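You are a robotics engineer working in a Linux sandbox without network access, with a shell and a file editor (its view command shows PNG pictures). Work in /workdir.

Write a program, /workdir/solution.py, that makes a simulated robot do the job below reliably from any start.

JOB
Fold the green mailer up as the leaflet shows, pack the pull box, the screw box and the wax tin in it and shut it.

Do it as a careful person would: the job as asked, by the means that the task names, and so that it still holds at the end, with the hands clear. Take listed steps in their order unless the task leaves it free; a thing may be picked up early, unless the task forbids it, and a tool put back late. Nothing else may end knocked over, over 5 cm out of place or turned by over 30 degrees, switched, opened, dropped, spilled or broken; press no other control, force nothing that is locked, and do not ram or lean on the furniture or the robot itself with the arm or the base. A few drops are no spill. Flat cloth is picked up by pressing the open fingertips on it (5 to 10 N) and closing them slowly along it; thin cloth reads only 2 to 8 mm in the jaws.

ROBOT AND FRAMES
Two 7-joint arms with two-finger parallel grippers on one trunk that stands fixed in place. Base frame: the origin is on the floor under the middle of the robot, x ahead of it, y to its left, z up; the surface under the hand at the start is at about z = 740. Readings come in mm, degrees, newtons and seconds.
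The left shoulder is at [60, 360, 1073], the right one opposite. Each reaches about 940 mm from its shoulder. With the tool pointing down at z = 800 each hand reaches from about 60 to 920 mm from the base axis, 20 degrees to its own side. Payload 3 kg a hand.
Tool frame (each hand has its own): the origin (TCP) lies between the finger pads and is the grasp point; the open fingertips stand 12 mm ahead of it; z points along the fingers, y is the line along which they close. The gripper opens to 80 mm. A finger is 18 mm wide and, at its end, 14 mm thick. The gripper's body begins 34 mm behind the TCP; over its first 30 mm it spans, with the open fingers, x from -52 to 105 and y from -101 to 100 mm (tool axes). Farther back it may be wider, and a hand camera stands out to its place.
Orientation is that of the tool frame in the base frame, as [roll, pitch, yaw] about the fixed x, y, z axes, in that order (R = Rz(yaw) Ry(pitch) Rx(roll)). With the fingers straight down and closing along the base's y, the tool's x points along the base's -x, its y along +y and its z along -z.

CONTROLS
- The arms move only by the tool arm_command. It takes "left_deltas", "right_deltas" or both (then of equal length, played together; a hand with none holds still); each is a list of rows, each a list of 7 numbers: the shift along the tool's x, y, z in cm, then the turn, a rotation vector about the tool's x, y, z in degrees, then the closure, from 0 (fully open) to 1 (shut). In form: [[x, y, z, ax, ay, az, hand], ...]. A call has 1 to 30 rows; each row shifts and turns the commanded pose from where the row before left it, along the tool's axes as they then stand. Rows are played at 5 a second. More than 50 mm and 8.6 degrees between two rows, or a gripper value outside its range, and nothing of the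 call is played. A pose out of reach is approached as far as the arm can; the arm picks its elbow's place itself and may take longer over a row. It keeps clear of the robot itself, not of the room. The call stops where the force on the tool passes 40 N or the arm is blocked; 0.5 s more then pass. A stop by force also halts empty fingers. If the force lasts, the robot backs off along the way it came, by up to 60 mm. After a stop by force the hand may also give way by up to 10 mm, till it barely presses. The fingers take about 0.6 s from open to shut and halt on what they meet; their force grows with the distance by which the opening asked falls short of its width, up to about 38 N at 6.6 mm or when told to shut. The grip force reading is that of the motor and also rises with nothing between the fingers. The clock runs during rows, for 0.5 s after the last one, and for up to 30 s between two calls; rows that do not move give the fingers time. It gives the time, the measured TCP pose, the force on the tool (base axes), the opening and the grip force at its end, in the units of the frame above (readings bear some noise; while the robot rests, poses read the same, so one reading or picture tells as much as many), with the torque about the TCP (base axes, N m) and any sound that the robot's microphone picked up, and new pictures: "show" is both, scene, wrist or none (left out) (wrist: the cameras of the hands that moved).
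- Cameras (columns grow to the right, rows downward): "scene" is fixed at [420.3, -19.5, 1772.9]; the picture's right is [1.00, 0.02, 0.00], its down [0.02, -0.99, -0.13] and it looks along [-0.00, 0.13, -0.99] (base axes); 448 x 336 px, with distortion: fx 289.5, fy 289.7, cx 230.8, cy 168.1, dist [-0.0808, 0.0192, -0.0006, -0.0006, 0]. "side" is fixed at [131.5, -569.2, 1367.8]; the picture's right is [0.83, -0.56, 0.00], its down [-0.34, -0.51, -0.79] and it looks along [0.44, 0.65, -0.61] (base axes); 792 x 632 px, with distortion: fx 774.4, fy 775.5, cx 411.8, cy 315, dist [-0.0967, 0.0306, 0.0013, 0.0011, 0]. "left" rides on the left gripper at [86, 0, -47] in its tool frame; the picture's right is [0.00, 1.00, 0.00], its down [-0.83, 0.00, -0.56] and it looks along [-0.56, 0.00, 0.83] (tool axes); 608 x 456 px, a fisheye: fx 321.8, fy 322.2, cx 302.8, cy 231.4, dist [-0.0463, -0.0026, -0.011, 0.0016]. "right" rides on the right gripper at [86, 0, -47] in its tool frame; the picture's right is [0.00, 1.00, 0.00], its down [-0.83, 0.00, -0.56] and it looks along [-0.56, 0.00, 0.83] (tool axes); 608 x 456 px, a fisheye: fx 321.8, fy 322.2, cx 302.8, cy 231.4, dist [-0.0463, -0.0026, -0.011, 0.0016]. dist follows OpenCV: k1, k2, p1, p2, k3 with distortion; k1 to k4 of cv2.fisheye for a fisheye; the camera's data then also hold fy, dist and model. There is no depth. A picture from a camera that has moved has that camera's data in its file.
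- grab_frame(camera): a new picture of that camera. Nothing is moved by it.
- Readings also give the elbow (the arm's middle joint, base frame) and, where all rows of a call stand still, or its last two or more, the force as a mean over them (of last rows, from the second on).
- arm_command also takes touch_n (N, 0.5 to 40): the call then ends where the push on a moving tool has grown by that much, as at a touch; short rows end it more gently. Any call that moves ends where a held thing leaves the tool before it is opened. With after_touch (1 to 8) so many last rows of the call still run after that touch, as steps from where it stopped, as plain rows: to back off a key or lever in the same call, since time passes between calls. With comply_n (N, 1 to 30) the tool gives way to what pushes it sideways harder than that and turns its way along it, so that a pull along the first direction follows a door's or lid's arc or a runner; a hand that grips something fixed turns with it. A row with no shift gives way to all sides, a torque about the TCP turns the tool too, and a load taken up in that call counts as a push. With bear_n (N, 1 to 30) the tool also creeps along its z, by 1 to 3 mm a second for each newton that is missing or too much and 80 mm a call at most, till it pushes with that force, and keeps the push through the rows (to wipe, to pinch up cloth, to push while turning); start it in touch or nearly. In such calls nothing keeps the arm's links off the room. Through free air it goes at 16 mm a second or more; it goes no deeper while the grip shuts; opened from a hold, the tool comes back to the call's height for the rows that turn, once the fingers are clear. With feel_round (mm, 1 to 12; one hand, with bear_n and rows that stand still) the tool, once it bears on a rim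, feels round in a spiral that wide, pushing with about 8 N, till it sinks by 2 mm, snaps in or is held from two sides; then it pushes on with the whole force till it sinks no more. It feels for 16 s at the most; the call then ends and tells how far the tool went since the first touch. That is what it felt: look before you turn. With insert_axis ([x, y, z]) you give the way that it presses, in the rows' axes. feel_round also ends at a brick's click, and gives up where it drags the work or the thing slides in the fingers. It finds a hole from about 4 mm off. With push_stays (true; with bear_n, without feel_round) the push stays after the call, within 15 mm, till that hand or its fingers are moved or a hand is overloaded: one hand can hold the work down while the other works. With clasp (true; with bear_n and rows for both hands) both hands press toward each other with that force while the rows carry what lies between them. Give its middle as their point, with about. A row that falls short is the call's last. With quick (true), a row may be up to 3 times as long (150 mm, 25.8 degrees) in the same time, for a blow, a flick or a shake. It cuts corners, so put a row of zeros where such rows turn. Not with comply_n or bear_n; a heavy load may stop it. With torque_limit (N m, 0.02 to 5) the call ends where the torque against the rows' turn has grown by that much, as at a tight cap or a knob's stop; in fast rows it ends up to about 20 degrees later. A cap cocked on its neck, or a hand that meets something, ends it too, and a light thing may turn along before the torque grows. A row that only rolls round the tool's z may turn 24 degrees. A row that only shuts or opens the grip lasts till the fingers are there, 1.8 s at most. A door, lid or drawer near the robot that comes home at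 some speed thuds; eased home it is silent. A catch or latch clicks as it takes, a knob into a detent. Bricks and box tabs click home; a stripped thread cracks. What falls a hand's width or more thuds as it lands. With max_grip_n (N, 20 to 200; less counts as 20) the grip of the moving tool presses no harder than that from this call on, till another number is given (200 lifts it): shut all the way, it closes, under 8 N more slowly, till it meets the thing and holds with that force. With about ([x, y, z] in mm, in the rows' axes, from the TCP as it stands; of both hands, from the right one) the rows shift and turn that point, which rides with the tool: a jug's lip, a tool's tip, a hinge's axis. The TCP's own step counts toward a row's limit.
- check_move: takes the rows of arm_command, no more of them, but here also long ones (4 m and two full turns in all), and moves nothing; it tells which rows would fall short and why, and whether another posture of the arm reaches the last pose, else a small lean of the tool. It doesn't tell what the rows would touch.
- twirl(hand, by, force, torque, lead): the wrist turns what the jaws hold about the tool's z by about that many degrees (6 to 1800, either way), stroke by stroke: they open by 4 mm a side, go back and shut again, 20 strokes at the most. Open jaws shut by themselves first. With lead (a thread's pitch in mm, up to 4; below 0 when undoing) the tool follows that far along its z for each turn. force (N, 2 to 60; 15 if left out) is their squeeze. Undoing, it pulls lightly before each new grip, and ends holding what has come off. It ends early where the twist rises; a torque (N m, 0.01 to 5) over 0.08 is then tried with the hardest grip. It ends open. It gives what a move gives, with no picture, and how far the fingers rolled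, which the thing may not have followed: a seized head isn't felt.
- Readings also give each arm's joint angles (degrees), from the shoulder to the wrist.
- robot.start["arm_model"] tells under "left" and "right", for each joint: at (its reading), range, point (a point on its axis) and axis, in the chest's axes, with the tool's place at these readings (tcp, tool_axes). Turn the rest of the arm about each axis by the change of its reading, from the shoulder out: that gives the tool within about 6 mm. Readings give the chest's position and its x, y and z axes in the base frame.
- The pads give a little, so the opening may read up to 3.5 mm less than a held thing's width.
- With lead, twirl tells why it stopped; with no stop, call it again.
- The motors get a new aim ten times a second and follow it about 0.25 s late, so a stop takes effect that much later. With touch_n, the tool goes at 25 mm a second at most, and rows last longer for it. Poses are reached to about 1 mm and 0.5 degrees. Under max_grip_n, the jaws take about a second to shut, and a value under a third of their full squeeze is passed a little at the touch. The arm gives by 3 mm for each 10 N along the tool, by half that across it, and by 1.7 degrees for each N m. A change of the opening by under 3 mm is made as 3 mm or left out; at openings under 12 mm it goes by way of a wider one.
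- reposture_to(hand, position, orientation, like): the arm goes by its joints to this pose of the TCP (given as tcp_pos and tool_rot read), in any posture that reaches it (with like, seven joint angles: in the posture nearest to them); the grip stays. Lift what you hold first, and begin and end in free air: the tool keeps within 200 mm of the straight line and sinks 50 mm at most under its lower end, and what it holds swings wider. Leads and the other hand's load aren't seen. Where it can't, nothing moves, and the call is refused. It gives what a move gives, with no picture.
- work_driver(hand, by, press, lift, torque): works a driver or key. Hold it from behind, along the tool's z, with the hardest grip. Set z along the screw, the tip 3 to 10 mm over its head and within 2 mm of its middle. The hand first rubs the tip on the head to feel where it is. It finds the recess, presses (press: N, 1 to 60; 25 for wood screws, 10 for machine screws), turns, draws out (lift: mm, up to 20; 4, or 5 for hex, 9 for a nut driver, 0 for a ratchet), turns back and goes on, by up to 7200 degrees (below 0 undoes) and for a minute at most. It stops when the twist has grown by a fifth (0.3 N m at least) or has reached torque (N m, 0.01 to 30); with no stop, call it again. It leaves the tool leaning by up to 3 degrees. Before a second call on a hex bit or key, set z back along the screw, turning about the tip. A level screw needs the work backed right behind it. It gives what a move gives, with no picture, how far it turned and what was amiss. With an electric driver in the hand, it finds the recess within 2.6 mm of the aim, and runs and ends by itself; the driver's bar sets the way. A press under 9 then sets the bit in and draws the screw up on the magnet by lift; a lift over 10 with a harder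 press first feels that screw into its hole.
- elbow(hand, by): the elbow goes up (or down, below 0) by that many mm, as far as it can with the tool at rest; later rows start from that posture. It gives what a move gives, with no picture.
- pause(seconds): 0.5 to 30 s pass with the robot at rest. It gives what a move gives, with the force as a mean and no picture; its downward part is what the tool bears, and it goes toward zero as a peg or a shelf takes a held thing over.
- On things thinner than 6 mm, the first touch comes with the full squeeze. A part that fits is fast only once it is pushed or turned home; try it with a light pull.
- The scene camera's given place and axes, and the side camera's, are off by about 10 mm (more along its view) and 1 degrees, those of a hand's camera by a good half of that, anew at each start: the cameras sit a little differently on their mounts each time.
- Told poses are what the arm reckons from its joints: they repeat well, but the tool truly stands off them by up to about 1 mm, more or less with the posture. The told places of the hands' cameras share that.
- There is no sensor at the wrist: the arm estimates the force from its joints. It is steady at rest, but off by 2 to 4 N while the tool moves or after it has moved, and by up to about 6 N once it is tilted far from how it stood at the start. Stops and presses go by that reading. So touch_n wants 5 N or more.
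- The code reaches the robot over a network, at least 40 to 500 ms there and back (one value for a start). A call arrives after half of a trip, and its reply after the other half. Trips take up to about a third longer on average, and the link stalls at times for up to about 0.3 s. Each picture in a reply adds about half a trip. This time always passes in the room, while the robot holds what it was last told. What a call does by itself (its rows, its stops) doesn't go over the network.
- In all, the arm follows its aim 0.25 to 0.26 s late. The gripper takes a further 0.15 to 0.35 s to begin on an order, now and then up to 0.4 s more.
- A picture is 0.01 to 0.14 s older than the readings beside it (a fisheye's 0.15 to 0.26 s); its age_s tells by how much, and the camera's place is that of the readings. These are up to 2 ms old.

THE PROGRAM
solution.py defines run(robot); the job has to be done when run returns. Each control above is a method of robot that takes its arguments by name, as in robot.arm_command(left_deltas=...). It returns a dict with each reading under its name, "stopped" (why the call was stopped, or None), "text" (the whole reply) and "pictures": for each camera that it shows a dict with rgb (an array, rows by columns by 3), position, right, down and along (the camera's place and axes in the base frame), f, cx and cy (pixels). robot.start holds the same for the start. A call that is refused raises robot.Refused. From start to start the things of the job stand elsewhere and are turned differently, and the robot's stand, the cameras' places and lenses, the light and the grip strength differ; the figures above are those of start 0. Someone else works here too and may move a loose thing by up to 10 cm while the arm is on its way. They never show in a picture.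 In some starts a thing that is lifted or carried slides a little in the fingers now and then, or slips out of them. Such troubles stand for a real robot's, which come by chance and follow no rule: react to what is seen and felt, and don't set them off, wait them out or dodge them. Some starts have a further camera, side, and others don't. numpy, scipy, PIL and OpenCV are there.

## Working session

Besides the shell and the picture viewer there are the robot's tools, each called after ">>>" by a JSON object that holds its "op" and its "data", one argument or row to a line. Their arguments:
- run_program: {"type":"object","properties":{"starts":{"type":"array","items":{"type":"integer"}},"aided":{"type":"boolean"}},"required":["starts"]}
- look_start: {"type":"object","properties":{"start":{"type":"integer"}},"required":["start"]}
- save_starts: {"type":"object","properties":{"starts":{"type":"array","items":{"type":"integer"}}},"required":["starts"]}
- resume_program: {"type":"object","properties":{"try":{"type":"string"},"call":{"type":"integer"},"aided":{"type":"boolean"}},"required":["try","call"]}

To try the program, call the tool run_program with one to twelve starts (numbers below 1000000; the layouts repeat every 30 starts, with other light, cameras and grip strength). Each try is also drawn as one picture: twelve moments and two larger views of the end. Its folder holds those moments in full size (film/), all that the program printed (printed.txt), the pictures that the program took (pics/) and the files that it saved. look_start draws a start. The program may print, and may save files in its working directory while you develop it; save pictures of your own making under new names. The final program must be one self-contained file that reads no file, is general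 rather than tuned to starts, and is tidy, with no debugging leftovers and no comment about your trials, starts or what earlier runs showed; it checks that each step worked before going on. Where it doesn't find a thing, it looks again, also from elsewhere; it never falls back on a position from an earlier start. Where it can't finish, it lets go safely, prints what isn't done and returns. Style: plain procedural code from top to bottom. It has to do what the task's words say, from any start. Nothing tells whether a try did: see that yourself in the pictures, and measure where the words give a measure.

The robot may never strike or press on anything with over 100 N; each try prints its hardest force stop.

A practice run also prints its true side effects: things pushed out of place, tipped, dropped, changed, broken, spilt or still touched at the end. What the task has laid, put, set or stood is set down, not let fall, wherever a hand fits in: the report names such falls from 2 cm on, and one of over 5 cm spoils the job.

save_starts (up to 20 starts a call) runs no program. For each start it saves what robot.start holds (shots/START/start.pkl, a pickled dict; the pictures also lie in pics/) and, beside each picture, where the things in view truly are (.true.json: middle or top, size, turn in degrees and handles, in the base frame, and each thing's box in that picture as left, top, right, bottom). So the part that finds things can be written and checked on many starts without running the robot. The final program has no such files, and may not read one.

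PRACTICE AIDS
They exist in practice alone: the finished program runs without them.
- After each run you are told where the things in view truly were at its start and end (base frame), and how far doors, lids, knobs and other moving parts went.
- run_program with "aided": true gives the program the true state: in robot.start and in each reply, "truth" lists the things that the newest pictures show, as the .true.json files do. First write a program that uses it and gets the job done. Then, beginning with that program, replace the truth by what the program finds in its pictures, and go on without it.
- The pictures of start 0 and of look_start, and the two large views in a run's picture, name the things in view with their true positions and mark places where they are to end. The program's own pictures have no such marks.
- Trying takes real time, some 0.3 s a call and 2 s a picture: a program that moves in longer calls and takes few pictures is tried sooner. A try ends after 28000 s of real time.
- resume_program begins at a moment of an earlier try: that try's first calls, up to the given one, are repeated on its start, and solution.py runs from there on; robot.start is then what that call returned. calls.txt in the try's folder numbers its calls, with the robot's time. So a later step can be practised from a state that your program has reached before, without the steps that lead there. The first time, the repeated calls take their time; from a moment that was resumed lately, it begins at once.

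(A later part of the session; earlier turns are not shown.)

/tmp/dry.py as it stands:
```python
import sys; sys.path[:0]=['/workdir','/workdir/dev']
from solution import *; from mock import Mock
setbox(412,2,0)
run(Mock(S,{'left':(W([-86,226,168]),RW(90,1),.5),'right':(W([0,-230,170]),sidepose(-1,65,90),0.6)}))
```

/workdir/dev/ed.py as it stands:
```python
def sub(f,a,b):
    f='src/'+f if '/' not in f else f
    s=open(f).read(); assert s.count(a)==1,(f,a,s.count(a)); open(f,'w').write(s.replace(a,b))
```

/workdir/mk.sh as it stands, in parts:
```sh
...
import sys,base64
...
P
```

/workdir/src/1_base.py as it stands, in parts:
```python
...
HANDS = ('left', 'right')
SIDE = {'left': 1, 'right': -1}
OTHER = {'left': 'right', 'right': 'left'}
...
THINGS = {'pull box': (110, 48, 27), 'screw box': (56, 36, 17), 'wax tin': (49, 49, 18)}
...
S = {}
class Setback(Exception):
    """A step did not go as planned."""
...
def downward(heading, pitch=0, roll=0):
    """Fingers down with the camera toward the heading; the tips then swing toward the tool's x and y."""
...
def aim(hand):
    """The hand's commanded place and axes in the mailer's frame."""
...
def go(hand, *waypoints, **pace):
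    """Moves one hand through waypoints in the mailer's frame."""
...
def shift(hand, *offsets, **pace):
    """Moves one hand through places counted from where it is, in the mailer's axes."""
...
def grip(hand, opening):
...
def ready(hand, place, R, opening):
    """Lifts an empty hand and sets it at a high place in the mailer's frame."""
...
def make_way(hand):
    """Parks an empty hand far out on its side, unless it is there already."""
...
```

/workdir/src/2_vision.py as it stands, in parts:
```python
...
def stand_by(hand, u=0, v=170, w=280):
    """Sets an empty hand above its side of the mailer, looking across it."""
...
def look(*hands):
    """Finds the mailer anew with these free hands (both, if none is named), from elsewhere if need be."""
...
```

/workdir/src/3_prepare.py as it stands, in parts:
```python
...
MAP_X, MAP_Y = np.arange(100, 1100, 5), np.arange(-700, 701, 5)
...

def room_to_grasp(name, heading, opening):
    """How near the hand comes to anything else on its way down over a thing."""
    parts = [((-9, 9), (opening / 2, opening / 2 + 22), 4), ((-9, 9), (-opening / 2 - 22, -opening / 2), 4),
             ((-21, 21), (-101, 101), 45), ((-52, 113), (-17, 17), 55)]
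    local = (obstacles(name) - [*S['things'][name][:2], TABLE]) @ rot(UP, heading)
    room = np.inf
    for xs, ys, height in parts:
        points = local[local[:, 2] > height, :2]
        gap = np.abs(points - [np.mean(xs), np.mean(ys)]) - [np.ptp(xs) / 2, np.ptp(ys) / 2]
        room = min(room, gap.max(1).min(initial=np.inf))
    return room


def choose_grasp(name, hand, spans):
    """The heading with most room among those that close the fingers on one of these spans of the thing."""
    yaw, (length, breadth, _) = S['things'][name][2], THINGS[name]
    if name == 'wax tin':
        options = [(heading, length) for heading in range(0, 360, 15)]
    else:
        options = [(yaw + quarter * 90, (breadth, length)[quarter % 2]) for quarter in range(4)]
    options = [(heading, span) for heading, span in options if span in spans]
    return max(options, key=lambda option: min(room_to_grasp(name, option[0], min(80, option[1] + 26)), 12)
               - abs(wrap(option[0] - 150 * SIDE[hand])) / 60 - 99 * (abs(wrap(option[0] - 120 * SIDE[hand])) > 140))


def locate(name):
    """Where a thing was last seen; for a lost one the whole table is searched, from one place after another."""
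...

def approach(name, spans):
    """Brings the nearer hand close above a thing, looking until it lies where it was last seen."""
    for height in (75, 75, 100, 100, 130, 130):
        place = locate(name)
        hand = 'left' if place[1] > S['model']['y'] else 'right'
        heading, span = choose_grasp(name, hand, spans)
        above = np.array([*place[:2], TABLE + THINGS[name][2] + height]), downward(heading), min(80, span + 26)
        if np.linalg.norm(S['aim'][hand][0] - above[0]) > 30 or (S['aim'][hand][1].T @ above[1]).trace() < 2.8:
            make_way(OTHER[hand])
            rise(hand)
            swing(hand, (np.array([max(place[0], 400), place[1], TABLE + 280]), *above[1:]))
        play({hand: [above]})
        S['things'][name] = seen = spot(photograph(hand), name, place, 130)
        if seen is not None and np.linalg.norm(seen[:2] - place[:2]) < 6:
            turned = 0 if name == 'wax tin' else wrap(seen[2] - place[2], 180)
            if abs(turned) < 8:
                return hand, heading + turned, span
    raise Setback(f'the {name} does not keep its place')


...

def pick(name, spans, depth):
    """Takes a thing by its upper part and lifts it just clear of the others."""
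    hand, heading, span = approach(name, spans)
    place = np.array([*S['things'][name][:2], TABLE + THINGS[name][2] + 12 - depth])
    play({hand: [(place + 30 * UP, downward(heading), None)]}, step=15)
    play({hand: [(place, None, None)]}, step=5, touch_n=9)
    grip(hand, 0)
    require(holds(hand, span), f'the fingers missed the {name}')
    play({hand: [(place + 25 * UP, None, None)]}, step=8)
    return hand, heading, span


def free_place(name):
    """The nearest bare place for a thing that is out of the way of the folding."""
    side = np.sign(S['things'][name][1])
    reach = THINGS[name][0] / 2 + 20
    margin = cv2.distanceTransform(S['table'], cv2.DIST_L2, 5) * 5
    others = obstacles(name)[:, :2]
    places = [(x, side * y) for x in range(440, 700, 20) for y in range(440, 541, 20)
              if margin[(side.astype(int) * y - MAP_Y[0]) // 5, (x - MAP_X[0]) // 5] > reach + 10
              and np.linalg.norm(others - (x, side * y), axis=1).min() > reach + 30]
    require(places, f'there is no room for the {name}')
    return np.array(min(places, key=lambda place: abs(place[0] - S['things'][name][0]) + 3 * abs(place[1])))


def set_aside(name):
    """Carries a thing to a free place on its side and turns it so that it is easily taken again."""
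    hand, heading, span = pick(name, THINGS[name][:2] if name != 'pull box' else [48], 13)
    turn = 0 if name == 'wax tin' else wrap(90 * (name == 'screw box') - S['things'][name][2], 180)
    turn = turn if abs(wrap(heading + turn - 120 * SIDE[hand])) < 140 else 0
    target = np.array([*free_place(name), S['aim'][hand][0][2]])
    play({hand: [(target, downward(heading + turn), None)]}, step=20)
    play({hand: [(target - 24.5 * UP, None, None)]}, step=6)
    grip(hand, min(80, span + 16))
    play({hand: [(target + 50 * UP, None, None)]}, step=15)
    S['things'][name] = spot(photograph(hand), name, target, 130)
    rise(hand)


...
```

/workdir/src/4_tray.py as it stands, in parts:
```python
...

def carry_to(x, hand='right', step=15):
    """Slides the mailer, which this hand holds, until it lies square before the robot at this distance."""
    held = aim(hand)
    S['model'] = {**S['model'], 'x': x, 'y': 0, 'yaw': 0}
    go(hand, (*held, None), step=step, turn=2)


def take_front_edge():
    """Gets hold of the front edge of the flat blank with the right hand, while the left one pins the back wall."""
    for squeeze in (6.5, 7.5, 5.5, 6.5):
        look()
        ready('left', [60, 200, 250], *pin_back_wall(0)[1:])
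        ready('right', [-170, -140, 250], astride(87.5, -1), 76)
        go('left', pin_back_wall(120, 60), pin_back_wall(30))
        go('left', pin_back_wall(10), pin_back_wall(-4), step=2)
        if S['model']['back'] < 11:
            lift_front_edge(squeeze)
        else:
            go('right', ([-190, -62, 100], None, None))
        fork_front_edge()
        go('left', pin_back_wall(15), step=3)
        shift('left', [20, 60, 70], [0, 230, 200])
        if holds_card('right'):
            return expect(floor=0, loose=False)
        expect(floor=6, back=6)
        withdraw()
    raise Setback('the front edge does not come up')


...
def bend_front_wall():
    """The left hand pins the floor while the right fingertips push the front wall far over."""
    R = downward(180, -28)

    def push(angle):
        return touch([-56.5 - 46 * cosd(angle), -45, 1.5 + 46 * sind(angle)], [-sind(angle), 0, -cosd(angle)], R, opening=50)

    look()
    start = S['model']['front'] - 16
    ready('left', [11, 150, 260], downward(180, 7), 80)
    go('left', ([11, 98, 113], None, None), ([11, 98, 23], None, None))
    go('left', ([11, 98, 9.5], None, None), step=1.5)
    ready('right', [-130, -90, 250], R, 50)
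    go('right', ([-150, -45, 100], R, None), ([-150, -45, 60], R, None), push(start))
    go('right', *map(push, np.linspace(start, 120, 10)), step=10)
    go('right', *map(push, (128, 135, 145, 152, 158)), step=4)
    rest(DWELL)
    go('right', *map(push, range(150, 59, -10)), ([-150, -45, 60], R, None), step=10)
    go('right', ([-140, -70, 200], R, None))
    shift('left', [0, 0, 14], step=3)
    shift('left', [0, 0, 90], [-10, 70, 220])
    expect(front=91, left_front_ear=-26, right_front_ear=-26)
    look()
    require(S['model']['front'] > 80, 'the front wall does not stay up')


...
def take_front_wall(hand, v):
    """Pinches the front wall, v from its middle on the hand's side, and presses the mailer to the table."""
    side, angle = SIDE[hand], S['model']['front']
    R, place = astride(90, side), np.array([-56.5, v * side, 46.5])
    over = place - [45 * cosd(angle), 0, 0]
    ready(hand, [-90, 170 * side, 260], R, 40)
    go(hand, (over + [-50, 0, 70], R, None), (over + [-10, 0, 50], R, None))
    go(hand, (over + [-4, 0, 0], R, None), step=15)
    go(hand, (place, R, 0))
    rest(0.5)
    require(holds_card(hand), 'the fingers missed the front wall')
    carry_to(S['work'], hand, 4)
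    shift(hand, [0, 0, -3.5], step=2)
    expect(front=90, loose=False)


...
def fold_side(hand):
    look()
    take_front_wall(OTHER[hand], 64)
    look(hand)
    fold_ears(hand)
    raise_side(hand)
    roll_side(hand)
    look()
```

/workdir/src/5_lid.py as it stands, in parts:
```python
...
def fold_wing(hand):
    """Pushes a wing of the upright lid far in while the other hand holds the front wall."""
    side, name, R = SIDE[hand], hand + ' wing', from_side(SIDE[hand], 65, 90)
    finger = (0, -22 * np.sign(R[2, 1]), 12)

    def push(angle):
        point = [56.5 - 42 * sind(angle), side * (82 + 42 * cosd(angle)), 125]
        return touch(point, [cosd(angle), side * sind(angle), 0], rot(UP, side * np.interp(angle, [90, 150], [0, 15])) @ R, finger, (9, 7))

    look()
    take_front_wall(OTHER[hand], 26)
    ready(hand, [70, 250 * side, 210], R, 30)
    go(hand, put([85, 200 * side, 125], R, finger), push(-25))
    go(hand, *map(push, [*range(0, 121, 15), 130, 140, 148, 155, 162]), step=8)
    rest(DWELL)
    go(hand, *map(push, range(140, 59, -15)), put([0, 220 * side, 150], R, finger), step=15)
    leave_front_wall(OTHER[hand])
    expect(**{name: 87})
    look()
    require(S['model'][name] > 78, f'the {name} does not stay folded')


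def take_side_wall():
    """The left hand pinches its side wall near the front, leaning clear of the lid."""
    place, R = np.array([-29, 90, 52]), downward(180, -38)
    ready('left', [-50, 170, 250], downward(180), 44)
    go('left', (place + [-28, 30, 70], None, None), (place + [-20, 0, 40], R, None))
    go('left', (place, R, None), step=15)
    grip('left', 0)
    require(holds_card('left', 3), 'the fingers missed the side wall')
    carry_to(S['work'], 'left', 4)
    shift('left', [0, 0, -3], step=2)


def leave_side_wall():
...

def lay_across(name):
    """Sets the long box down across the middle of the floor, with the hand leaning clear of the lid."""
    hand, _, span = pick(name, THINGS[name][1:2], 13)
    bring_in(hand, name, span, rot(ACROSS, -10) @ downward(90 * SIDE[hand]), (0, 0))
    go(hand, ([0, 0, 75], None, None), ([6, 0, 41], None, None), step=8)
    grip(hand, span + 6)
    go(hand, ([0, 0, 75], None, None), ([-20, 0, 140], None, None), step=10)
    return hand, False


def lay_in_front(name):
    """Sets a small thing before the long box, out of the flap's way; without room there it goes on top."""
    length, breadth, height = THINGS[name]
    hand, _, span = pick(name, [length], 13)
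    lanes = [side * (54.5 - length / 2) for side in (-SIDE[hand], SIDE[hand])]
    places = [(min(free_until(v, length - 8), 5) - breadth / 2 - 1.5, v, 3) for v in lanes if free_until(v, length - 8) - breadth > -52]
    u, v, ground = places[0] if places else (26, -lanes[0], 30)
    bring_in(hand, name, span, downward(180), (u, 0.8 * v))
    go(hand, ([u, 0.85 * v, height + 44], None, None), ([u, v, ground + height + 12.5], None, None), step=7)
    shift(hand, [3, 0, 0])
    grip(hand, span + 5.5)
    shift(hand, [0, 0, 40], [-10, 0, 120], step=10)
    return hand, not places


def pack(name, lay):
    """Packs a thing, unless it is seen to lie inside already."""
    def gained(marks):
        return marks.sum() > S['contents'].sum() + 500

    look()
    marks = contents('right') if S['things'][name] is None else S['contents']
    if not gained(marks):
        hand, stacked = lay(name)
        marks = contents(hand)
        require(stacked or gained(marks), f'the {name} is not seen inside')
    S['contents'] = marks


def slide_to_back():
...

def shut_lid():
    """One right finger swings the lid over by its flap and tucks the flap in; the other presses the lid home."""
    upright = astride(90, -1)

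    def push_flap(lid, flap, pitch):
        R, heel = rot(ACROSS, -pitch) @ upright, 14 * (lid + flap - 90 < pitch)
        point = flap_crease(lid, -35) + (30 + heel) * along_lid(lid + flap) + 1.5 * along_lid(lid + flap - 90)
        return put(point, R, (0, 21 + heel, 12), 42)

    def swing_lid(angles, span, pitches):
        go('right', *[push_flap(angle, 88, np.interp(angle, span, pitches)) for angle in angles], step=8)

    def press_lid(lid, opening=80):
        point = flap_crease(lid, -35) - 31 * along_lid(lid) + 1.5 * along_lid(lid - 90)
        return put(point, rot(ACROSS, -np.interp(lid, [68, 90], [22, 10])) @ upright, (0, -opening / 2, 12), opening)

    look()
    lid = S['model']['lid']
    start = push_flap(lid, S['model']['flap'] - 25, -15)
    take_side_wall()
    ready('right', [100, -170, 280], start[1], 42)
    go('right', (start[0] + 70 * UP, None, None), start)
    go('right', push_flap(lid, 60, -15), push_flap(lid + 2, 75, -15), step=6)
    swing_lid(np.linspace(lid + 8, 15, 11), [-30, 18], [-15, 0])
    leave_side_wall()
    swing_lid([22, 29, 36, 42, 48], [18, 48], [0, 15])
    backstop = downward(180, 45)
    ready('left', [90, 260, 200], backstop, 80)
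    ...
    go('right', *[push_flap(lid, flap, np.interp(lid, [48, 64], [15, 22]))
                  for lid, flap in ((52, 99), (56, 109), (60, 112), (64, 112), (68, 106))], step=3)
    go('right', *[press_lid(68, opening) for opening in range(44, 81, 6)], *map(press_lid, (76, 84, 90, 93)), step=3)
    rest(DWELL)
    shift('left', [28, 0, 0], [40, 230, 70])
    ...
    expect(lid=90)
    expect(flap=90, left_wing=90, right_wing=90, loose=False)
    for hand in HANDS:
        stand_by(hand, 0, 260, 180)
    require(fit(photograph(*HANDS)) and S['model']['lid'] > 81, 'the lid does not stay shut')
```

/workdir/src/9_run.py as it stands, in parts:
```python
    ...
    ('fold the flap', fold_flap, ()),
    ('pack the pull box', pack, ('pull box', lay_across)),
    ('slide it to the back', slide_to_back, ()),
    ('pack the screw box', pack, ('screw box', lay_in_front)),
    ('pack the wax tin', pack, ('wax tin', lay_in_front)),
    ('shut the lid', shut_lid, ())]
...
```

```bash
cd /workdir; cat > /tmp/e1.py <<'E'
import sys; sys.path.insert(0,'dev')
from ed import sub
sub('3_prepare.py', 'def pick(name, spans, depth):', 'def pick(name, spans):')
sub('3_prepare.py', "TABLE + THINGS[name][2] + 12 - depth])", "TABLE + THINGS[name][2] - 1])")
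sub('3_prepare.py', "pick(name, THINGS[name][:2] if name != 'pull box' else [48], 13)", "pick(name, [span for span in THINGS[name][:2] if span < 70])")
sub('3_prepare.py', '''def room_to_grasp(name, heading, opening):
    """How near the hand comes to anything else on its way down over a thing."""
''', '''def room_to_grasp(name, heading, span):
    """How near the open hand comes to anything else on its way down over a thing."""
    opening = min(80, span + 26)
''')
sub('3_prepare.py', "min(room_to_grasp(name, option[0], min(80, option[1] + 26)), 12)", "min(room_to_grasp(name, *option), 12)")
sub('3_prepare.py', "        hand = 'left' if place[1] > S['model']['y'] else 'right'\n", "        hand = nearer_hand(name)\n")
sub('3_prepare.py', "def approach(name, spans):", '''def nearer_hand(name):
    return 'left' if locate(name)[1] > S['model']['y'] else 'right'


def approach(name, spans):''')
sub('3_prepare.py', """        place = locate(name)
        hand = nearer_hand(name)
""", """        place, hand = locate(name), nearer_hand(name)
""")
sub('3_prepare.py', """    side = np.sign(S['things'][name][1])
""", """    side = SIDE[nearer_hand(name)]
""")
sub('3_prepare.py', "margin[(side.astype(int) * y - MAP_Y[0]) // 5,", "margin[(side * y - MAP_Y[0]) // 5,")

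sub('4_tray.py', '''def carry_to(x, hand='right', step=15):
    """Slides the mailer, which this hand holds, until it lies square before the robot at this distance."""
    held = aim(hand)
    S['model'] = {**S['model'], 'x': x, 'y': 0, 'yaw': 0}
''', '''def carry_to(x, y=0, hand='right', step=15):
    """Slides the mailer, which this hand holds, until it lies square before the robot at this place."""
    held = aim(hand)
    S['model'] = {**S['model'], 'x': x, 'y': y, 'yaw': 0}
''')
sub('4_tray.py', "carry_to(S['work'], hand, 4)", "carry_to(S['work'], 0, hand, 4)")
sub('5_lid.py', "def take_side_wall():\n    \"\"\"The left hand pinches its side wall near the front, leaning clear of the lid.\"\"\"", "def take_side_wall(y=0):\n    \"\"\"The left hand pinches its side wall near the front, leaning clear of the lid, and slides the mailer to this y.\"\"\"")
sub('5_lid.py', "carry_to(S['work'], 'left', 4)", "carry_to(S['work'], y, 'left', 4)")

sub('5_lid.py', '''def lay_across(name):
    """Sets the long box down across the middle of the floor, with the hand leaning clear of the lid."""
    hand, _, span = pick(name, THINGS[name][1:2], 13)
''', '''def make_room(name, span):
    """Parts a thing from the mailer or from the others, if the hand has no room to close on this span of it."""
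    hand = nearer_hand(name)
    if room_to_grasp(name, *choose_grasp(name, hand, [span])) > 5:
        return
    y = S['things'][name][1]
    if abs(y - S['model']['y']) < 230:
        take_side_wall(y - 240 * SIDE[hand])
        leave_side_wall()
        look()
    else:
        set_aside(name)


def lay_across(name, span):
    """Sets the long box down across the middle of the floor, with the hand leaning clear of the lid."""
    hand = pick(name, [span])[0]
''')
sub('5_lid.py', '''def lay_in_front(name):''', '''def lay_in_front(name, span):''')
sub('5_lid.py', '''    hand, _, span = pick(name, [length], 13)
''', '''    hand = pick(name, [span])[0]
''')
sub('5_lid.py', '''def pack(name, lay):
    """Packs a thing, unless it is seen to lie inside already."""''', '''def pack(name, span, lay):
    """Packs a thing, held by this span, unless it is seen to lie inside already."""''')
sub('5_lid.py', '''        hand, stacked = lay(name)
''', '''        make_room(name, span)
        hand, stacked = lay(name, span)
''')
sub('9_run.py', "('pull box', lay_across)", "('pull box', 48, lay_across)")
sub('9_run.py', "('screw box', lay_in_front)", "('screw box', 56, lay_in_front)")
sub('9_run.py', "('wax tin', lay_in_front)", "('wax tin', 49, lay_in_front)")
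E
python /tmp/e1.py
cat > dev/x4.py <<'E'

_bring = bring_in
DROPPED = set()
def bring_in(hand, name, span, R, place):
    if name in DROPPED: return _bring(hand, name, span, R, place)
    DROPPED.add(name); S['things'][name] = None
    L, B, H = THINGS[name]
    R2 = downward(180) if name == 'pull box' else downward(90 * SIDE[hand]) if name == 'wax tin' else R
    go(hand, ([0, 260 * SIDE[hand], H + 25], R2, None), step=25)
    if name == 'screw box':
        go(hand, ([-10, 150 * SIDE[hand], H + 40], R2, None), step=15)
    else:
        go(hand, ([-10, (135 if name == 'pull box' else 125) * SIDE[hand], H + 40], R2, None), step=15)
    grip(hand, min(80, span + 8))
    raise Setback('forced drop')
E
X=x4 sh mk.sh 10 14 3 064_start13
```

```text
['355 935.3 s arm_command', '356 936.6 s pause', '357 936.9 s grab_frame', '358 937.3 s grab_frame', '359 939.5 s reposture_to'] 936.6
```

>>> {"op": "resume_program", "data": {
  "try": "064_start13",
  "call": 358,
  "aided": true
}}

```text
start 13: the program ran to its end; ended at 1511 s after 297 calls; force stops 0; side effects: none; picture: runs/068_start13/film.png
truly, at the start (base frame, mm): green mailer middle [383.0, -53.0, 741.0], turned -120.0 degrees; pull box middle [515.0, 230.0, 753.0], turned 38.0 degrees; green mailer inside top [387.0, -54.0, 743.0], turned -120.0 degrees; screw box middle [454.0, -373.0, 748.0], turned -109.0 degrees; wax tin middle [529.0, -337.0, 749.0], turned -79.0 degrees; green mailer left inner wall middle [477.0, 111.0, 741.0], turned to 0.0 degrees (shut 90.0, open 0.0); green mailer left wall top middle [461.0, 83.0, 741.0], turned to 0.0 degrees (shut 90.0, open 0.0); green mailer right lid wing middle [480.0, -228.0, 741.0], turned to 0.0 degrees (shut 90.0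, open 0.0); green mailer left outer wall middle [445.0, 54.0, 741.0], turned to -0.0 degrees (shut 90.0, open 0.0); green mailer left back ear middle [514.0, 5.0, 741.0], turned to 0.0 degrees (shut 90.0, open 0.0); green mailer tuck flap middle [601.0, -178.0, 741.0], turned to -0.0 degrees (shut 90.0, open 0.0); green mailer left front ear middle [367.0, 89.0, 741.0], turned to -0.0 degrees (shut 90.0, open 0.0); green mailer lid middle [531.0, -137.0, 741.0], turned to -0.0 degrees (shut 90.0, open 0.0); green mailer left lid wing middle [584.0, -48.0, 741.0], turned to 0.0 degrees (shut 90.0, open 0.0); green mailer right back ear middle [400.0, -194.0, 741.0], turned to 0.0 degrees (shut 90.0, open 0.0); green mailer back wall middle [458.0, -95.0, 741.0], turned to -0.0 degrees (shut 90.0, open 0.0)
truly, at the end (base frame, mm): green mailer middle [449.0, -1.0, 741.0], turned -90.0 degrees; pull box middle [478.0, 1.0, 756.0], turned -90.0 degrees; green mailer inside top [453.0, -1.0, 743.0], turned -90.0 degrees; screw box middle [436.0, 26.0, 751.0], turned -90.0 degrees; wax tin middle [429.0, -32.0, 752.0], turned -78.0 degrees; green mailer right wall top middle [449.0, -91.0, 800.0], turned to 92.9 degrees (shut 90.0, open 0.0); green mailer left wall top middle [448.0, 89.0, 801.0], turned to 87.6 degrees (shut 90.0, open 0.0); green mailer right outer wall middle [449.0, -95.0, 771.0], turned to 89.5 degrees (shut 90.0, open 0.0); green mailer left outer wall middle [448.0, 92.0, 771.0], turned to 89.5 degrees (shut 90.0, open 0.0); green mailer right lid wing middle [450.0, -83.0, 776.0], turned to 89.0 degrees (shut 90.0, open 0.0); green mailer right inner wall middle [449.0, -87.0, 771.0], turned to 86.4 degrees (shut 90.0, open 0.0); green mailer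 right front ear middle [417.0, -91.0, 770.0], turned to 89.5 degrees (shut 90.0, open 0.0); green mailer right back ear middle [480.0, -91.0, 769.0], turned to 89.5 degrees (shut 90.0, open 0.0); green mailer left inner wall middle [448.0, 85.0, 772.0], turned to 91.7 degrees (shut 90.0, open 0.0); green mailer left lid wing middle [448.0, 81.0, 777.0], turned to 89.0 degrees (shut 90.0, open 0.0); green mailer left back ear middle [479.0, 89.0, 769.0], turned to 89.5 degrees (shut 90.0, open 0.0)
truly, parts that move: green mailer left inner wall turns from 90 (shut) to 0 (open) degrees: 0 at the start, 0 to 109.7 on the way, 91.7 at the end; green mailer left wall top turns from 90 (shut) to 0 (open) degrees: 0 at the start, 0 to 98 on the way, 87.6 at the end; green mailer right lid wing turns from 90 (shut) to 0 (open) degrees: 0 at the start, 0 to 148.3 on the way, 89 at the end; green mailer left outer wall turns from 90 (shut) to 0 (open) degrees: -0 at the start, -0 to 90.5 on the way, 89.5 at the end; green mailer left back ear turns from 90 (shut) to 0 (open) degrees: 0 at the start, -0.1 to 136.5 on the way, 89.5 at the end; green mailer tuck flap turns from 90 (shut) to 0 (open) degrees: -0 at the start, -0 to 109.2 on the way, 88.2 at the end; green mailer left front ear turns from 90 (shut) to 0 (open) degrees: -0 at the start, -45.4 to 144.6 on the way, 89.5 at the end; green mailer lid turns from 90 (shut) to 0 (open) degrees: -0 at the start, -108.1 to 91.3 on the way, 91.3 at the end
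Could not pack the pull box: forced drop
Could not pack the screw box: forced drop
Could not pack the wax tin: forced drop
Could not pack the wax tin: out of reach
ok
```

```bash
cd /workdir; grep -nE "TEXT|Could|spot|contents|carry_to|==" runs/068_start13/log.txt | sed 's/ L\?R\?[FB]E=\(89\|90\)//g; s/ [LR]OW=\(89\|90\)//g; s/ front=\(89\|90\)//' | cut -c1-330
```

```text
4:  spot v102 pull box [520. 440.  -1.] [0.92] | ([519.0, 440.0, 753.0], -1.0, 0)
12:Could not pack the pull box: forced drop ['run:1412', 'pack:1226', 'lay_across:1195', 'bring_in:1434']
17:  989 contents:1157 r(55.2,-0.2,214.9) w79.8 F2 (449,-10,741,1,t0) back=89 lid=-60 flap=60 LW=88 LWT=92 LIW=87 RW=88 RWT=93 RIW=86
18:  990 contents:1158 r(55.0,-0.4,214.9) w79.8 F2 (449,-10,741,1,t0) back=89 lid=-60 flap=60 LW=88 LWT=92 LIW=87 RW=88 RWT=93 RIW=86
20:  contents 0 {'pull box': [-10.0, 145.0, 13.0], 'screw box': [-21.0, -469.0, 8.0], 'wax tin': [79.0, -432.0, 9.0]}
22:  spot v109 pull box [440.  135.2   0. ] [0.83, 0.3, 0.89, 0.4] | ([439.0, 135.0, 753.0], 0.0, 0)
26:  1029 carry_to:832 l(-28.9,90.9,51.2) w9.3 F2 (448,-104,742,0,t0) back=89 lid=-60 LW=88 LWT=92 LIW=88 RIW=86
35:  spot v112 pull box [440.  135.2   0. ] [0.85] | ([439.0, 135.0, 753.0], 0.0, 0)
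44:  1077 contents:1156 l(-19.4,0.3,213.1) w53.6 F2 (448,-104,741,0,t0) back=89 lid=-60 flap=60 LW=88 LWT=91 LIW=88 RW=88 RWT=93 RIW=86
45:  1080 contents:1157 l(55.4,0.2,214.1) w79.6 F1 (448,-104,741,0,t0) back=89 lid=-60 flap=60 LW=88 LWT=91 LIW=88 RW=88 RWT=93 RIW=86
46:  1082 contents:1158 l(55.3,0.1,214.1) w79.6 F1 (448,-104,741,0,t0) back=89 lid=-60 flap=60 LW=88 LWT=91 LIW=88 RW=88 RWT=93 RIW=86
48:  contents 5786 {'pull box': [10.0, 2.0, 16.0], 'screw box': [-14.0, -375.0, 8.0], 'wax tin': [86.0, -337.0, 9.0]}
49:== 10 1081.7
51:  1095 contents:1157 l(55.3,0.5,215.0) w79.6 F2 (448,-104,741,0,t0) back=89 lid=-60 flap=60 LW=88 LWT=91 LIW=88 RW=88 RWT=93 RIW=86
52:  1096 contents:1158 l(55.1,0.4,215.2) w79.6 F2 (448,-104,741,0,t0) back=89 lid=-60 flap=60 LW=88 LWT=91 LIW=88 RW=88 RWT=93 RIW=86
54:  contents 5791 {'pull box': [10.0, 2.0, 16.0], 'screw box': [-13.0, -375.0, 8.0], 'wax tin': [86.0, -337.0, 9.0]}
59:  1107 contents:1156 l(-19.2,0.3,215.1) w47.6 F1 (456,-103,741,0,t0) back=89 lid=-60 flap=60 LW=88 LWT=91 LIW=88 RW=88 RWT=93 RIW=86
60:  1108 contents:1157 l(55.3,0.3,214.9) w79.6 F1 (456,-103,741,0,t0) back=89 lid=-60 flap=60 LW=88 LWT=91 LIW=88 RW=88 RWT=93 RIW=86
61:  1110 contents:1158 l(55.3,0.4,215.1) w79.6 F1 (456,-103,741,0,t0) back=89 lid=-60 flap=60 LW=88 LWT=91 LIW=88 RW=88 RWT=93 RIW=86
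63:  contents 5892 {'pull box': [28.0, 1.0, 16.0], 'screw box': [-20.0, -376.0, 8.0], 'wax tin': [79.0, -337.0, 9.0]}
64:== 11 1109.7
68:  spot v120 screw box [ 440.  -479.8  270. ] [0.85] | ([440.0, -479.0, 748.0], -90.0, 0)
76:Could not pack the screw box: forced drop ['run:1412', 'pack:1226', 'lay_in_front:1209', 'bring_in:1434']
81:  1164 contents:1157 r(55.4,0.6,215.1) w80.0 F2 (456,-103,741,0,t0) back=89 lid=-60 flap=60 LW=88 LWT=91 LIW=88 RW=88 RWT=93 RIW=86
82:  1166 contents:1158 r(55.2,0.5,215.2) w80.0 F1 (456,-103,741,0,t0) back=89 lid=-60 flap=60 LW=88 LWT=91 LIW=88 RW=88 RWT=93 RIW=86
84:  contents 5827 {'pull box': [29.0, 1.0, 16.0], 'screw box': [-9.0, -150.0, 8.0], 'wax tin': [80.0, -337.0, 9.0]}
86:  spot v127 screw box [ 448.8 -253.4  270. ] [0.22, 0.84, 0.29, 0.86] | ([449.0, -253.0, 748.0], -90.0, 0)
90:  1204 carry_to:832 l(-29.1,89.5,52.1) w9.3 F6 (447,-14,742,0,t0) back=89 lid=-60 LW=88 LWT=91 LIW=89 RIW=86
99:  spot v130 screw box [ 447.7 -254.3  270. ] [0.87] | ([449.0, -253.0, 748.0], -90.0, 0)
109:  1252 contents:1156 r(-24.3,26.8,215.5) w61.3 F2 (447,-14,741,0,t0) back=89 lid=-60 flap=60 LW=88 LWT=90 LIW=89 RW=88 RWT=93
110:  1254 contents:1157 r(55.7,0.9,215.5) w80.0 F1 (447,-14,741,0,t0) back=89 lid=-60 flap=60 LW=88 LWT=90 LIW=89 RW=88 RWT=93 RIW=86
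111:  1255 contents:1158 r(55.9,0.5,215.0) w80.0 F1 (447,-14,741,0,t0) back=89 lid=-60 flap=60 LW=88 LWT=90 LIW=89 RW=88 RWT=93 RIW=86
113:  contents 7844 {'pull box': [28.0, 2.0, 16.0], 'screw box': [-15.0, 28.0, 11.0], 'wax tin': [89.0, -426.0, 9.0]}
114:== 12 1255.1
118:  spot v134 wax tin [ 540. -440.  281.] [0.96] | ([539.0, -440.0, 749.0], -79.0, 0)
126:Could not pack the wax tin: forced drop ['run:1412', 'pack:1226', 'lay_in_front:1209', 'bring_in:1434']
131:  1311 contents:1157 r(55.0,0.2,215.0) w79.5 F2 (447,-14,741,0,t0) back=89 lid=-60 flap=60 LW=88 LWT=90 LIW=89 RW=88 RWT=93 RIW=86
132:  1312 contents:1158 r(54.9,0.2,215.2) w79.5 F2 (447,-14,741,0,t0) back=89 lid=-60 flap=60 LW=88 LWT=90 LIW=89 RW=88 RWT=93 RIW=86
134:  contents 7652 {'pull box': [29.0, 2.0, 16.0], 'screw box': [-14.0, 28.0, 11.0], 'wax tin': [-12.0, -121.0, 9.0]}
136:  spot v141 wax tin [ 438.8 -132.   334. ] [0.23, 0.66, 0.33, 0.41] | ([438.0, -135.0, 749.0], -18.0, 0)
140:  TEXT 1347.1 left hand out of reach, approached as far as the arm can: row 18 (row 18: joint 6 at its end (1 is at the shoulder); short by 4.0 mm and 0.0 degrees) [96.9, 43.3, -49.2, 161.7, 3.2, -32.4, 59.5] [61.4, -13.1, -36.8, 133.5, -9.2, 57.3, -59.5] [419.7, 142.8, 793.5] [499.8, -170.9, 1050.5] [-180.0, 0.1, -90.1]
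141:  1347 carry_to:832 l(-30.3,34.8,53.5) w9.3 F3 (447,53,742,1,t1) back=89 lid=-60 LW=88 LWT=90 LIW=91 RIW=86
142:Could not pack the wax tin: out of reach ['run:1412', 'pack:1225', 'make_room:1185', 'take_side_wall:1094', 'carry_to:832', 'go:170', 'go_both:165', 'play:1393', 'play:138', 'require:32']
149:  spot v144 wax tin [ 437.9 -133.9  341. ] [0.95] | ([438.0, -135.0, 749.0], -18.0, 0)
159:  1402 contents:1156 r(-29.7,-30.5,214.2) w54.2 F3 (447,53,741,1,t0) lid=-60 flap=60 LW=88 LWT=89 RW=88 RWT=93 RIW=86
160:  1403 contents:1157 r(55.6,-0.1,214.5) w80.0 F1 (447,53,741,1,t0) back=89 lid=-60 flap=60 LW=88 LWT=89 LIW=91 RW=88 RWT=93 RIW=86
161:  1405 contents:1158 r(55.5,-0.2,214.5) w80.0 F2 (447,53,741,1,t0) back=89 lid=-60 flap=60 LW=88 LWT=89 LIW=91 RW=88 RWT=93 RIW=86
163:  contents 9478 {'pull box': [28.0, 2.0, 16.0], 'screw box': [-14.0, 28.0, 11.0], 'wax tin': [-21.0, -29.0, 12.0]}
164:== 13 1404.6
169:  1429 carry_to:832 l(-28.4,89.1,51.7) w9.3 F4 (449,-1,742,0,t0) back=89 lid=-60 LW=88 LWT=89 LIW=92 RIW=86
196:== 14 1509.9
```

```bash
cd /workdir; cat > /tmp/e1.py <<'E'
import sys; sys.path.insert(0,'dev')
from ed import sub
sub('5_lid.py', '''def take_side_wall(y=0):
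    """The left hand pinches its side wall near the front, leaning clear of the lid, and slides the mailer to this y."""
    place, R = np.array([-29, 90, 52]), downward(180, -38)
''', '''def take_side_wall(y=0, lean=38):
    """The left hand pinches its side wall near the front, leaning clear of the lid, and slides the mailer to this y."""
    place, R = np.array([-29, 90, 52]), downward(180, -lean)
''')
sub('5_lid.py', '''def make_room(name, span):''', '''def slide_mailer(y):
    """Moves the open mailer sideways."""
    make_way('right')
    take_side_wall(y, 0)
    shift('left', [0, 0, 3])
    grip('left', 32)
    shift('left', [0, 0, 40], step=10)
    look()


def make_room(name, span):''')
sub('5_lid.py', '''        take_side_wall(y - 240 * SIDE[hand])
        leave_side_wall()
        look()
''', '''        slide_mailer(y - 240 * SIDE[hand])
''')
sub('5_lid.py', '''    S['contents'] = marks

''', '''    if abs(S['model']['y']) > 25:
        slide_mailer(0)
    S['contents'] = marks

''')
# done guards
sub('4_tray.py', '''    take_front_edge()
    carry_to(S['crease'])
''', '''    look()
    if S['model']['back'] > 58:
        return
    take_front_edge()
    carry_to(S['crease'])
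''')
sub('4_tray.py', '''    look()
    start = S['model']['front'] - 16
''', '''    look()
    if S['model']['front'] > 80:
        return
    start = S['model']['front'] - 16
''')
sub('4_tray.py', '''    look()
    take_front_wall(OTHER[hand], 64)
''', '''    look()
    if S['model'][hand + ' inner wall'] == 90:
        return
    take_front_wall(OTHER[hand], 64)
''')
sub('5_lid.py', '''    look()
    take_front_wall(OTHER[hand], 26)
''', '''    look()
    if S['model'][name] > 78:
        return
    take_front_wall(OTHER[hand], 26)
''')
E
python /tmp/e1.py; grep -n "def fold_flap" -A24 src/5_lid.py | head -5; cat dev/mock.py | head -50; cat dev/dry.py
```

```text
56:def fold_flap():
57-    """Holds the flap upright and carries it back and down, which creases the flap and leaves the lid wide open."""
58-    def hold(angle, reach=42):
59-        return flap_crease(angle, -35) + reach * UP, astride(90, -1), None
60-
import numpy as np
from scipy.spatial.transform import Rotation as Rot
import geo
class Mock:
    class Refused(Exception): pass
    def __init__(s, S, poses, lim=6):
        s.S = S; s.P = {h: [np.array(p, float), R, g] for h, (p, R, g) in poses.items()}; s.t = 0; s.lim = lim; s.start = s.reply()
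    def reply(s):
        r = {'time_s': round(s.t, 1), 'stopped': None, 'text': '', 'truth': []}
        for h, (p, R, g) in s.P.items():
            r.update({h + '_tcp_pos': p.copy(), h + '_tool_rot': Rot.from_matrix(R).as_euler('xyz', degrees=True), h + '_force': [0, 0, 0], h + '_torque': [0, 0, 0], h + '_width': 80 * (1 - g), h + '_grip_force': 5})
        return r
    def pause(s, seconds): s.t += seconds; return s.reply()
    def grab_frame(s, camera): return s.reply()
    def arm_command(s, **kw):
        rows = {h: kw[h + '_deltas'] for h in s.P if h + '_deltas' in kw}; worst = {}
        for i in range(len(next(iter(rows.values())))):
            for h in rows:
                d = rows[h][i]; p, R, g = s.P[h]
                s.P[h] = [p + R @ np.array(d[:3]) * 10, R @ Rot.from_rotvec(np.radians(d[3:6])).as_matrix(), d[6]]
            s.t += .2
            B, o = s.S['B'], s.S['o']
            out = geo.clear({h: (B.T @ (p - o), B.T @ R, max(80 * (1 - g), 0)) for h, (p, R, g) in s.P.items()}, s.S.get('fold'), s.lim, s.S.get('skip', ()))
            for h in rows:
                p, R, g = s.P[h]; d = np.linalg.norm(p - 207 * R[:, 2] - [60, 360 if h == 'left' else -360, 1073])
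                if d < 320: out[h[0] + '.near'] = d - 320
                if d > 740: out[h[0] + '.far'] = 740 - d
            for k, v in out.items():
                if v < worst.get(k, (99, 0))[0]: worst[k] = (v, i)
        if worst: print('      !', ' '.join(f'{k}={v:.0f}@{i}' for k, (v, i) in sorted(worst.items(), key=lambda kv: kv[1])[:7]))
        return s.reply()
"""Kinematic dry run of the clean program with clearance checks: python dev/dry.py work flat crease stand"""
import sys,glob; sys.path.insert(0,'/workdir/dev'); import geo, numpy as np, inspect
from scipy.spatial.transform import Rotation as Rot
G={}; exec(compile(''.join(open(f).read() for f in sorted(glob.glob('/workdir/src/*.py'))),'sol','exec'),G); S=G['S']
work,flat,crease,stand=map(float,sys.argv[1:5]); first,last=map(int,sys.argv[5:7])
N={'front':'FW','back':'BW','lid':'LID','flap':'TF'}
for h,k in(('left','L'),('right','R')):
    for a,b in(('front ear','fe'),('back ear','be'),('wing','wg'),('outer wall','ow'),('wall top','wt'),('inner wall','iw')): N[f'{h} {a}']=k+b
LIM=35
def arm(h,p,R):
    sh=np.array([60,360*G['SIDE'][h],1073.]); F=p-207*R[:,2]; E=sh+[0,0,300]
    for _ in range(5):
        n=E-F; n-=R[:,2]*(n@R[:,2]); W=F+88*n/np.linalg.norm(n); a=W-sh; d=min(np.linalg.norm(a),715); a/=np.linalg.norm(a)
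        u=np.array([0,0,1.])-a*a[2]; u/=np.linalg.norm(u); x=(d*d+327**2-393**2)/2/d; E=sh+a*x+u*np.sqrt(max(327**2-x*x,0))
    return np.linspace(W,E,25)
class Mock:
    class Refused(Exception): pass
    def __init__(s):
        s.P={h:[np.array([450.,170*v,1020]),G['downward'](90*v),0.] for h,v in G['SIDE'].items()}; s.t=0; s.start=s.reply()
    def reply(s):
        r={'time_s':round(s.t,1),'stopped':None,'text':''}
        for h,(p,R,g) in s.P.items(): r.update({h+'_tcp_pos':p.copy(),h+'_tool_rot':Rot.from_matrix(R).as_euler('xyz',degrees=True),h+'_width':80*(1-g)})
        return r
    def pause(s,seconds): s.t+=seconds; return s.reply()
    def check(s,hands,worst,i):
        o,B=G['mailer_frame']()
        out=geo.clear({h:(B.T@(p-o),B.T@R,80*(1-g)) for h,(p,R,g) in s.P.items()},{N[k]:S['model'][k] for k in N},5,tuple(N.values())+('base',))
        for h in hands:
            p,R,g=s.P[h]; d=np.linalg.norm(p-207*R[:,2]-[60,360*G['SIDE'][h],1073])
            if d<310: out[h[0]+'.near']=d-310
            if d>750: out[h[0]+'.far']=750-d
            for n,A in geo.hand(p,R,80*(1-g)).items():
                Q=geo.pts(A[2],A[3])@A[0].T+A[1]; Q=Q[(Q[:,2]<1015)&(abs(Q[:,1])<330)]
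                if len(Q):
                    d=(stand+.35*(Q[:,2]-740)-Q[:,0]).min()
                    if d<15: out[f'{h[0]}.{n}/easel']=d
        A={h:arm(h,*s.P[h][:2]) for h in s.P}
        for h,oh in (('left','right'),('right','left')):
            p,R,g=s.P[oh]
            if np.linalg.norm(A[h][:,None]-p,axis=-1).min()>350: continue
            Q=np.vstack([geo.pts(B[2],B[3])[::3]@B[0].T+B[1] for n,B in geo.hand(p,R,80*(1-g)).items()])
            d=np.linalg.norm(A[h][:,None]-Q,axis=-1).min()-65
            if d<LIM: out[f'{h[0]}.forearm><hand']=d
        d=np.linalg.norm(A['left'][:,None]-A['right'],axis=-1).min()-130
        if d<LIM: out['forearms']=d
        out={k:v for k,v in out.items() if not ('tip' in k and 'table' in k)}
        for k,v in out.items():
            if v<worst.get(k,(99,0))[0]: worst[k]=(v,i)
    def show(s,worst):
        f=[x for x in inspect.stack()[2:] if x.function not in('play','go','go_both','shift','grip','rest','swing','ready','rise','stand_by')][0]
        if worst: print(f.function,f.lineno,' '.join(f'{k}={v:.0f}@{i}' for k,(v,i) in sorted(worst.items(),key=lambda kv:kv[1])[:5]))
    def reposture_to(s,hand,position,orientation,like):
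        p0,R0,g=s.P[hand]; R=Rot.from_euler('xyz',orientation,degrees=True).as_matrix(); rv=Rot.from_matrix(R0.T@R).as_rotvec(); w={}
        for i in range(1,7):
            s.P[hand]=[p0+(np.array(position)-p0)*i/6,R0@Rot.from_rotvec(rv*i/6).as_matrix(),g]; s.check([hand],w,f's{i}')
        s.t+=2.5; s.show(w); return s.reply()
    def arm_command(s,**kw):
        rows={h:kw[h+'_deltas'] for h in s.P if h+'_deltas' in kw}; w={}; s.t+=.7; n=len(next(iter(rows.values())))
        for i in range(n):
            for h in rows:
                d=rows[h][i]; p,R,g=s.P[h]; assert np.linalg.norm(d[:3])<5 and np.linalg.norm(d[3:6])<8.6 and 0<=d[6]<=1
                s.P[h]=[p+R@np.array(d[:3])*10,R@Rot.from_rotvec(np.radians(d[3:6])).as_matrix(),d[6]]
            s.t+=.2
            if i%2 or i==n-1: s.check(rows,w,i)
        s.show(w); return s.reply()
r=Mock(); G['begin'](r); S.update(work=work,flat=flat,crease=crease,stand=stand); S['model'].update(x=flat)
S['things']={'pull box':np.array([500,440,0.]),'screw box':np.array([460,-440,90.]),'wax tin':np.array([580,-440,0.])}
G.update(photograph=lambda *h:[1],fit=lambda v:True,holds_card=lambda *a:True,holds=lambda *a:True,mark_contents=lambda v:np.zeros((167,109),bool),require=lambda *a:None,spot=lambda v,n,*a,**k:S['things'][n])
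real=r.check
for i,(t,f,a) in enumerate(G['STEPS']):
    if 3<=i<=last:
        r.check=real if i>=first else (lambda *a:None)
        f(*a); print('==',t,round(r.t))
```

```bash
cd /workdir; cat > /tmp/e1.py <<'E'
import sys; sys.path.insert(0,'dev')
from ed import sub
sub('5_lid.py', '''    look()
    take_side_wall()
    ready('right', [20, -150, 280]''', '''    look()
    if S['model']['lid'] < -50 and S['model']['flap'] > 45:
        return
    take_side_wall()
    ready('right', [20, -150, 280]''')
sub('5_lid.py', "def shut_lid():\n", "def tuck_lid_in():\n")
sub('5_lid.py', '''    look()
    lid = S['model']['lid']
''', '''    lid = S['model']['lid']
''')
sub('5_lid.py', '''loose=False)
    for hand in HANDS:
        stand_by(hand, 0, 260, 180)
''', '''loose=False)


def shut_lid():
    """Shuts the open lid, then sees from low on both sides that it stays down."""
    look()
    if S['model']['lid'] < 5:
        tuck_lid_in()
    for hand in HANDS:
        stand_by(hand, 0, 260, 180)
''')
E
python /tmp/e1.py; sh mk.sh 0 14 3
```

```text
(no output)
```

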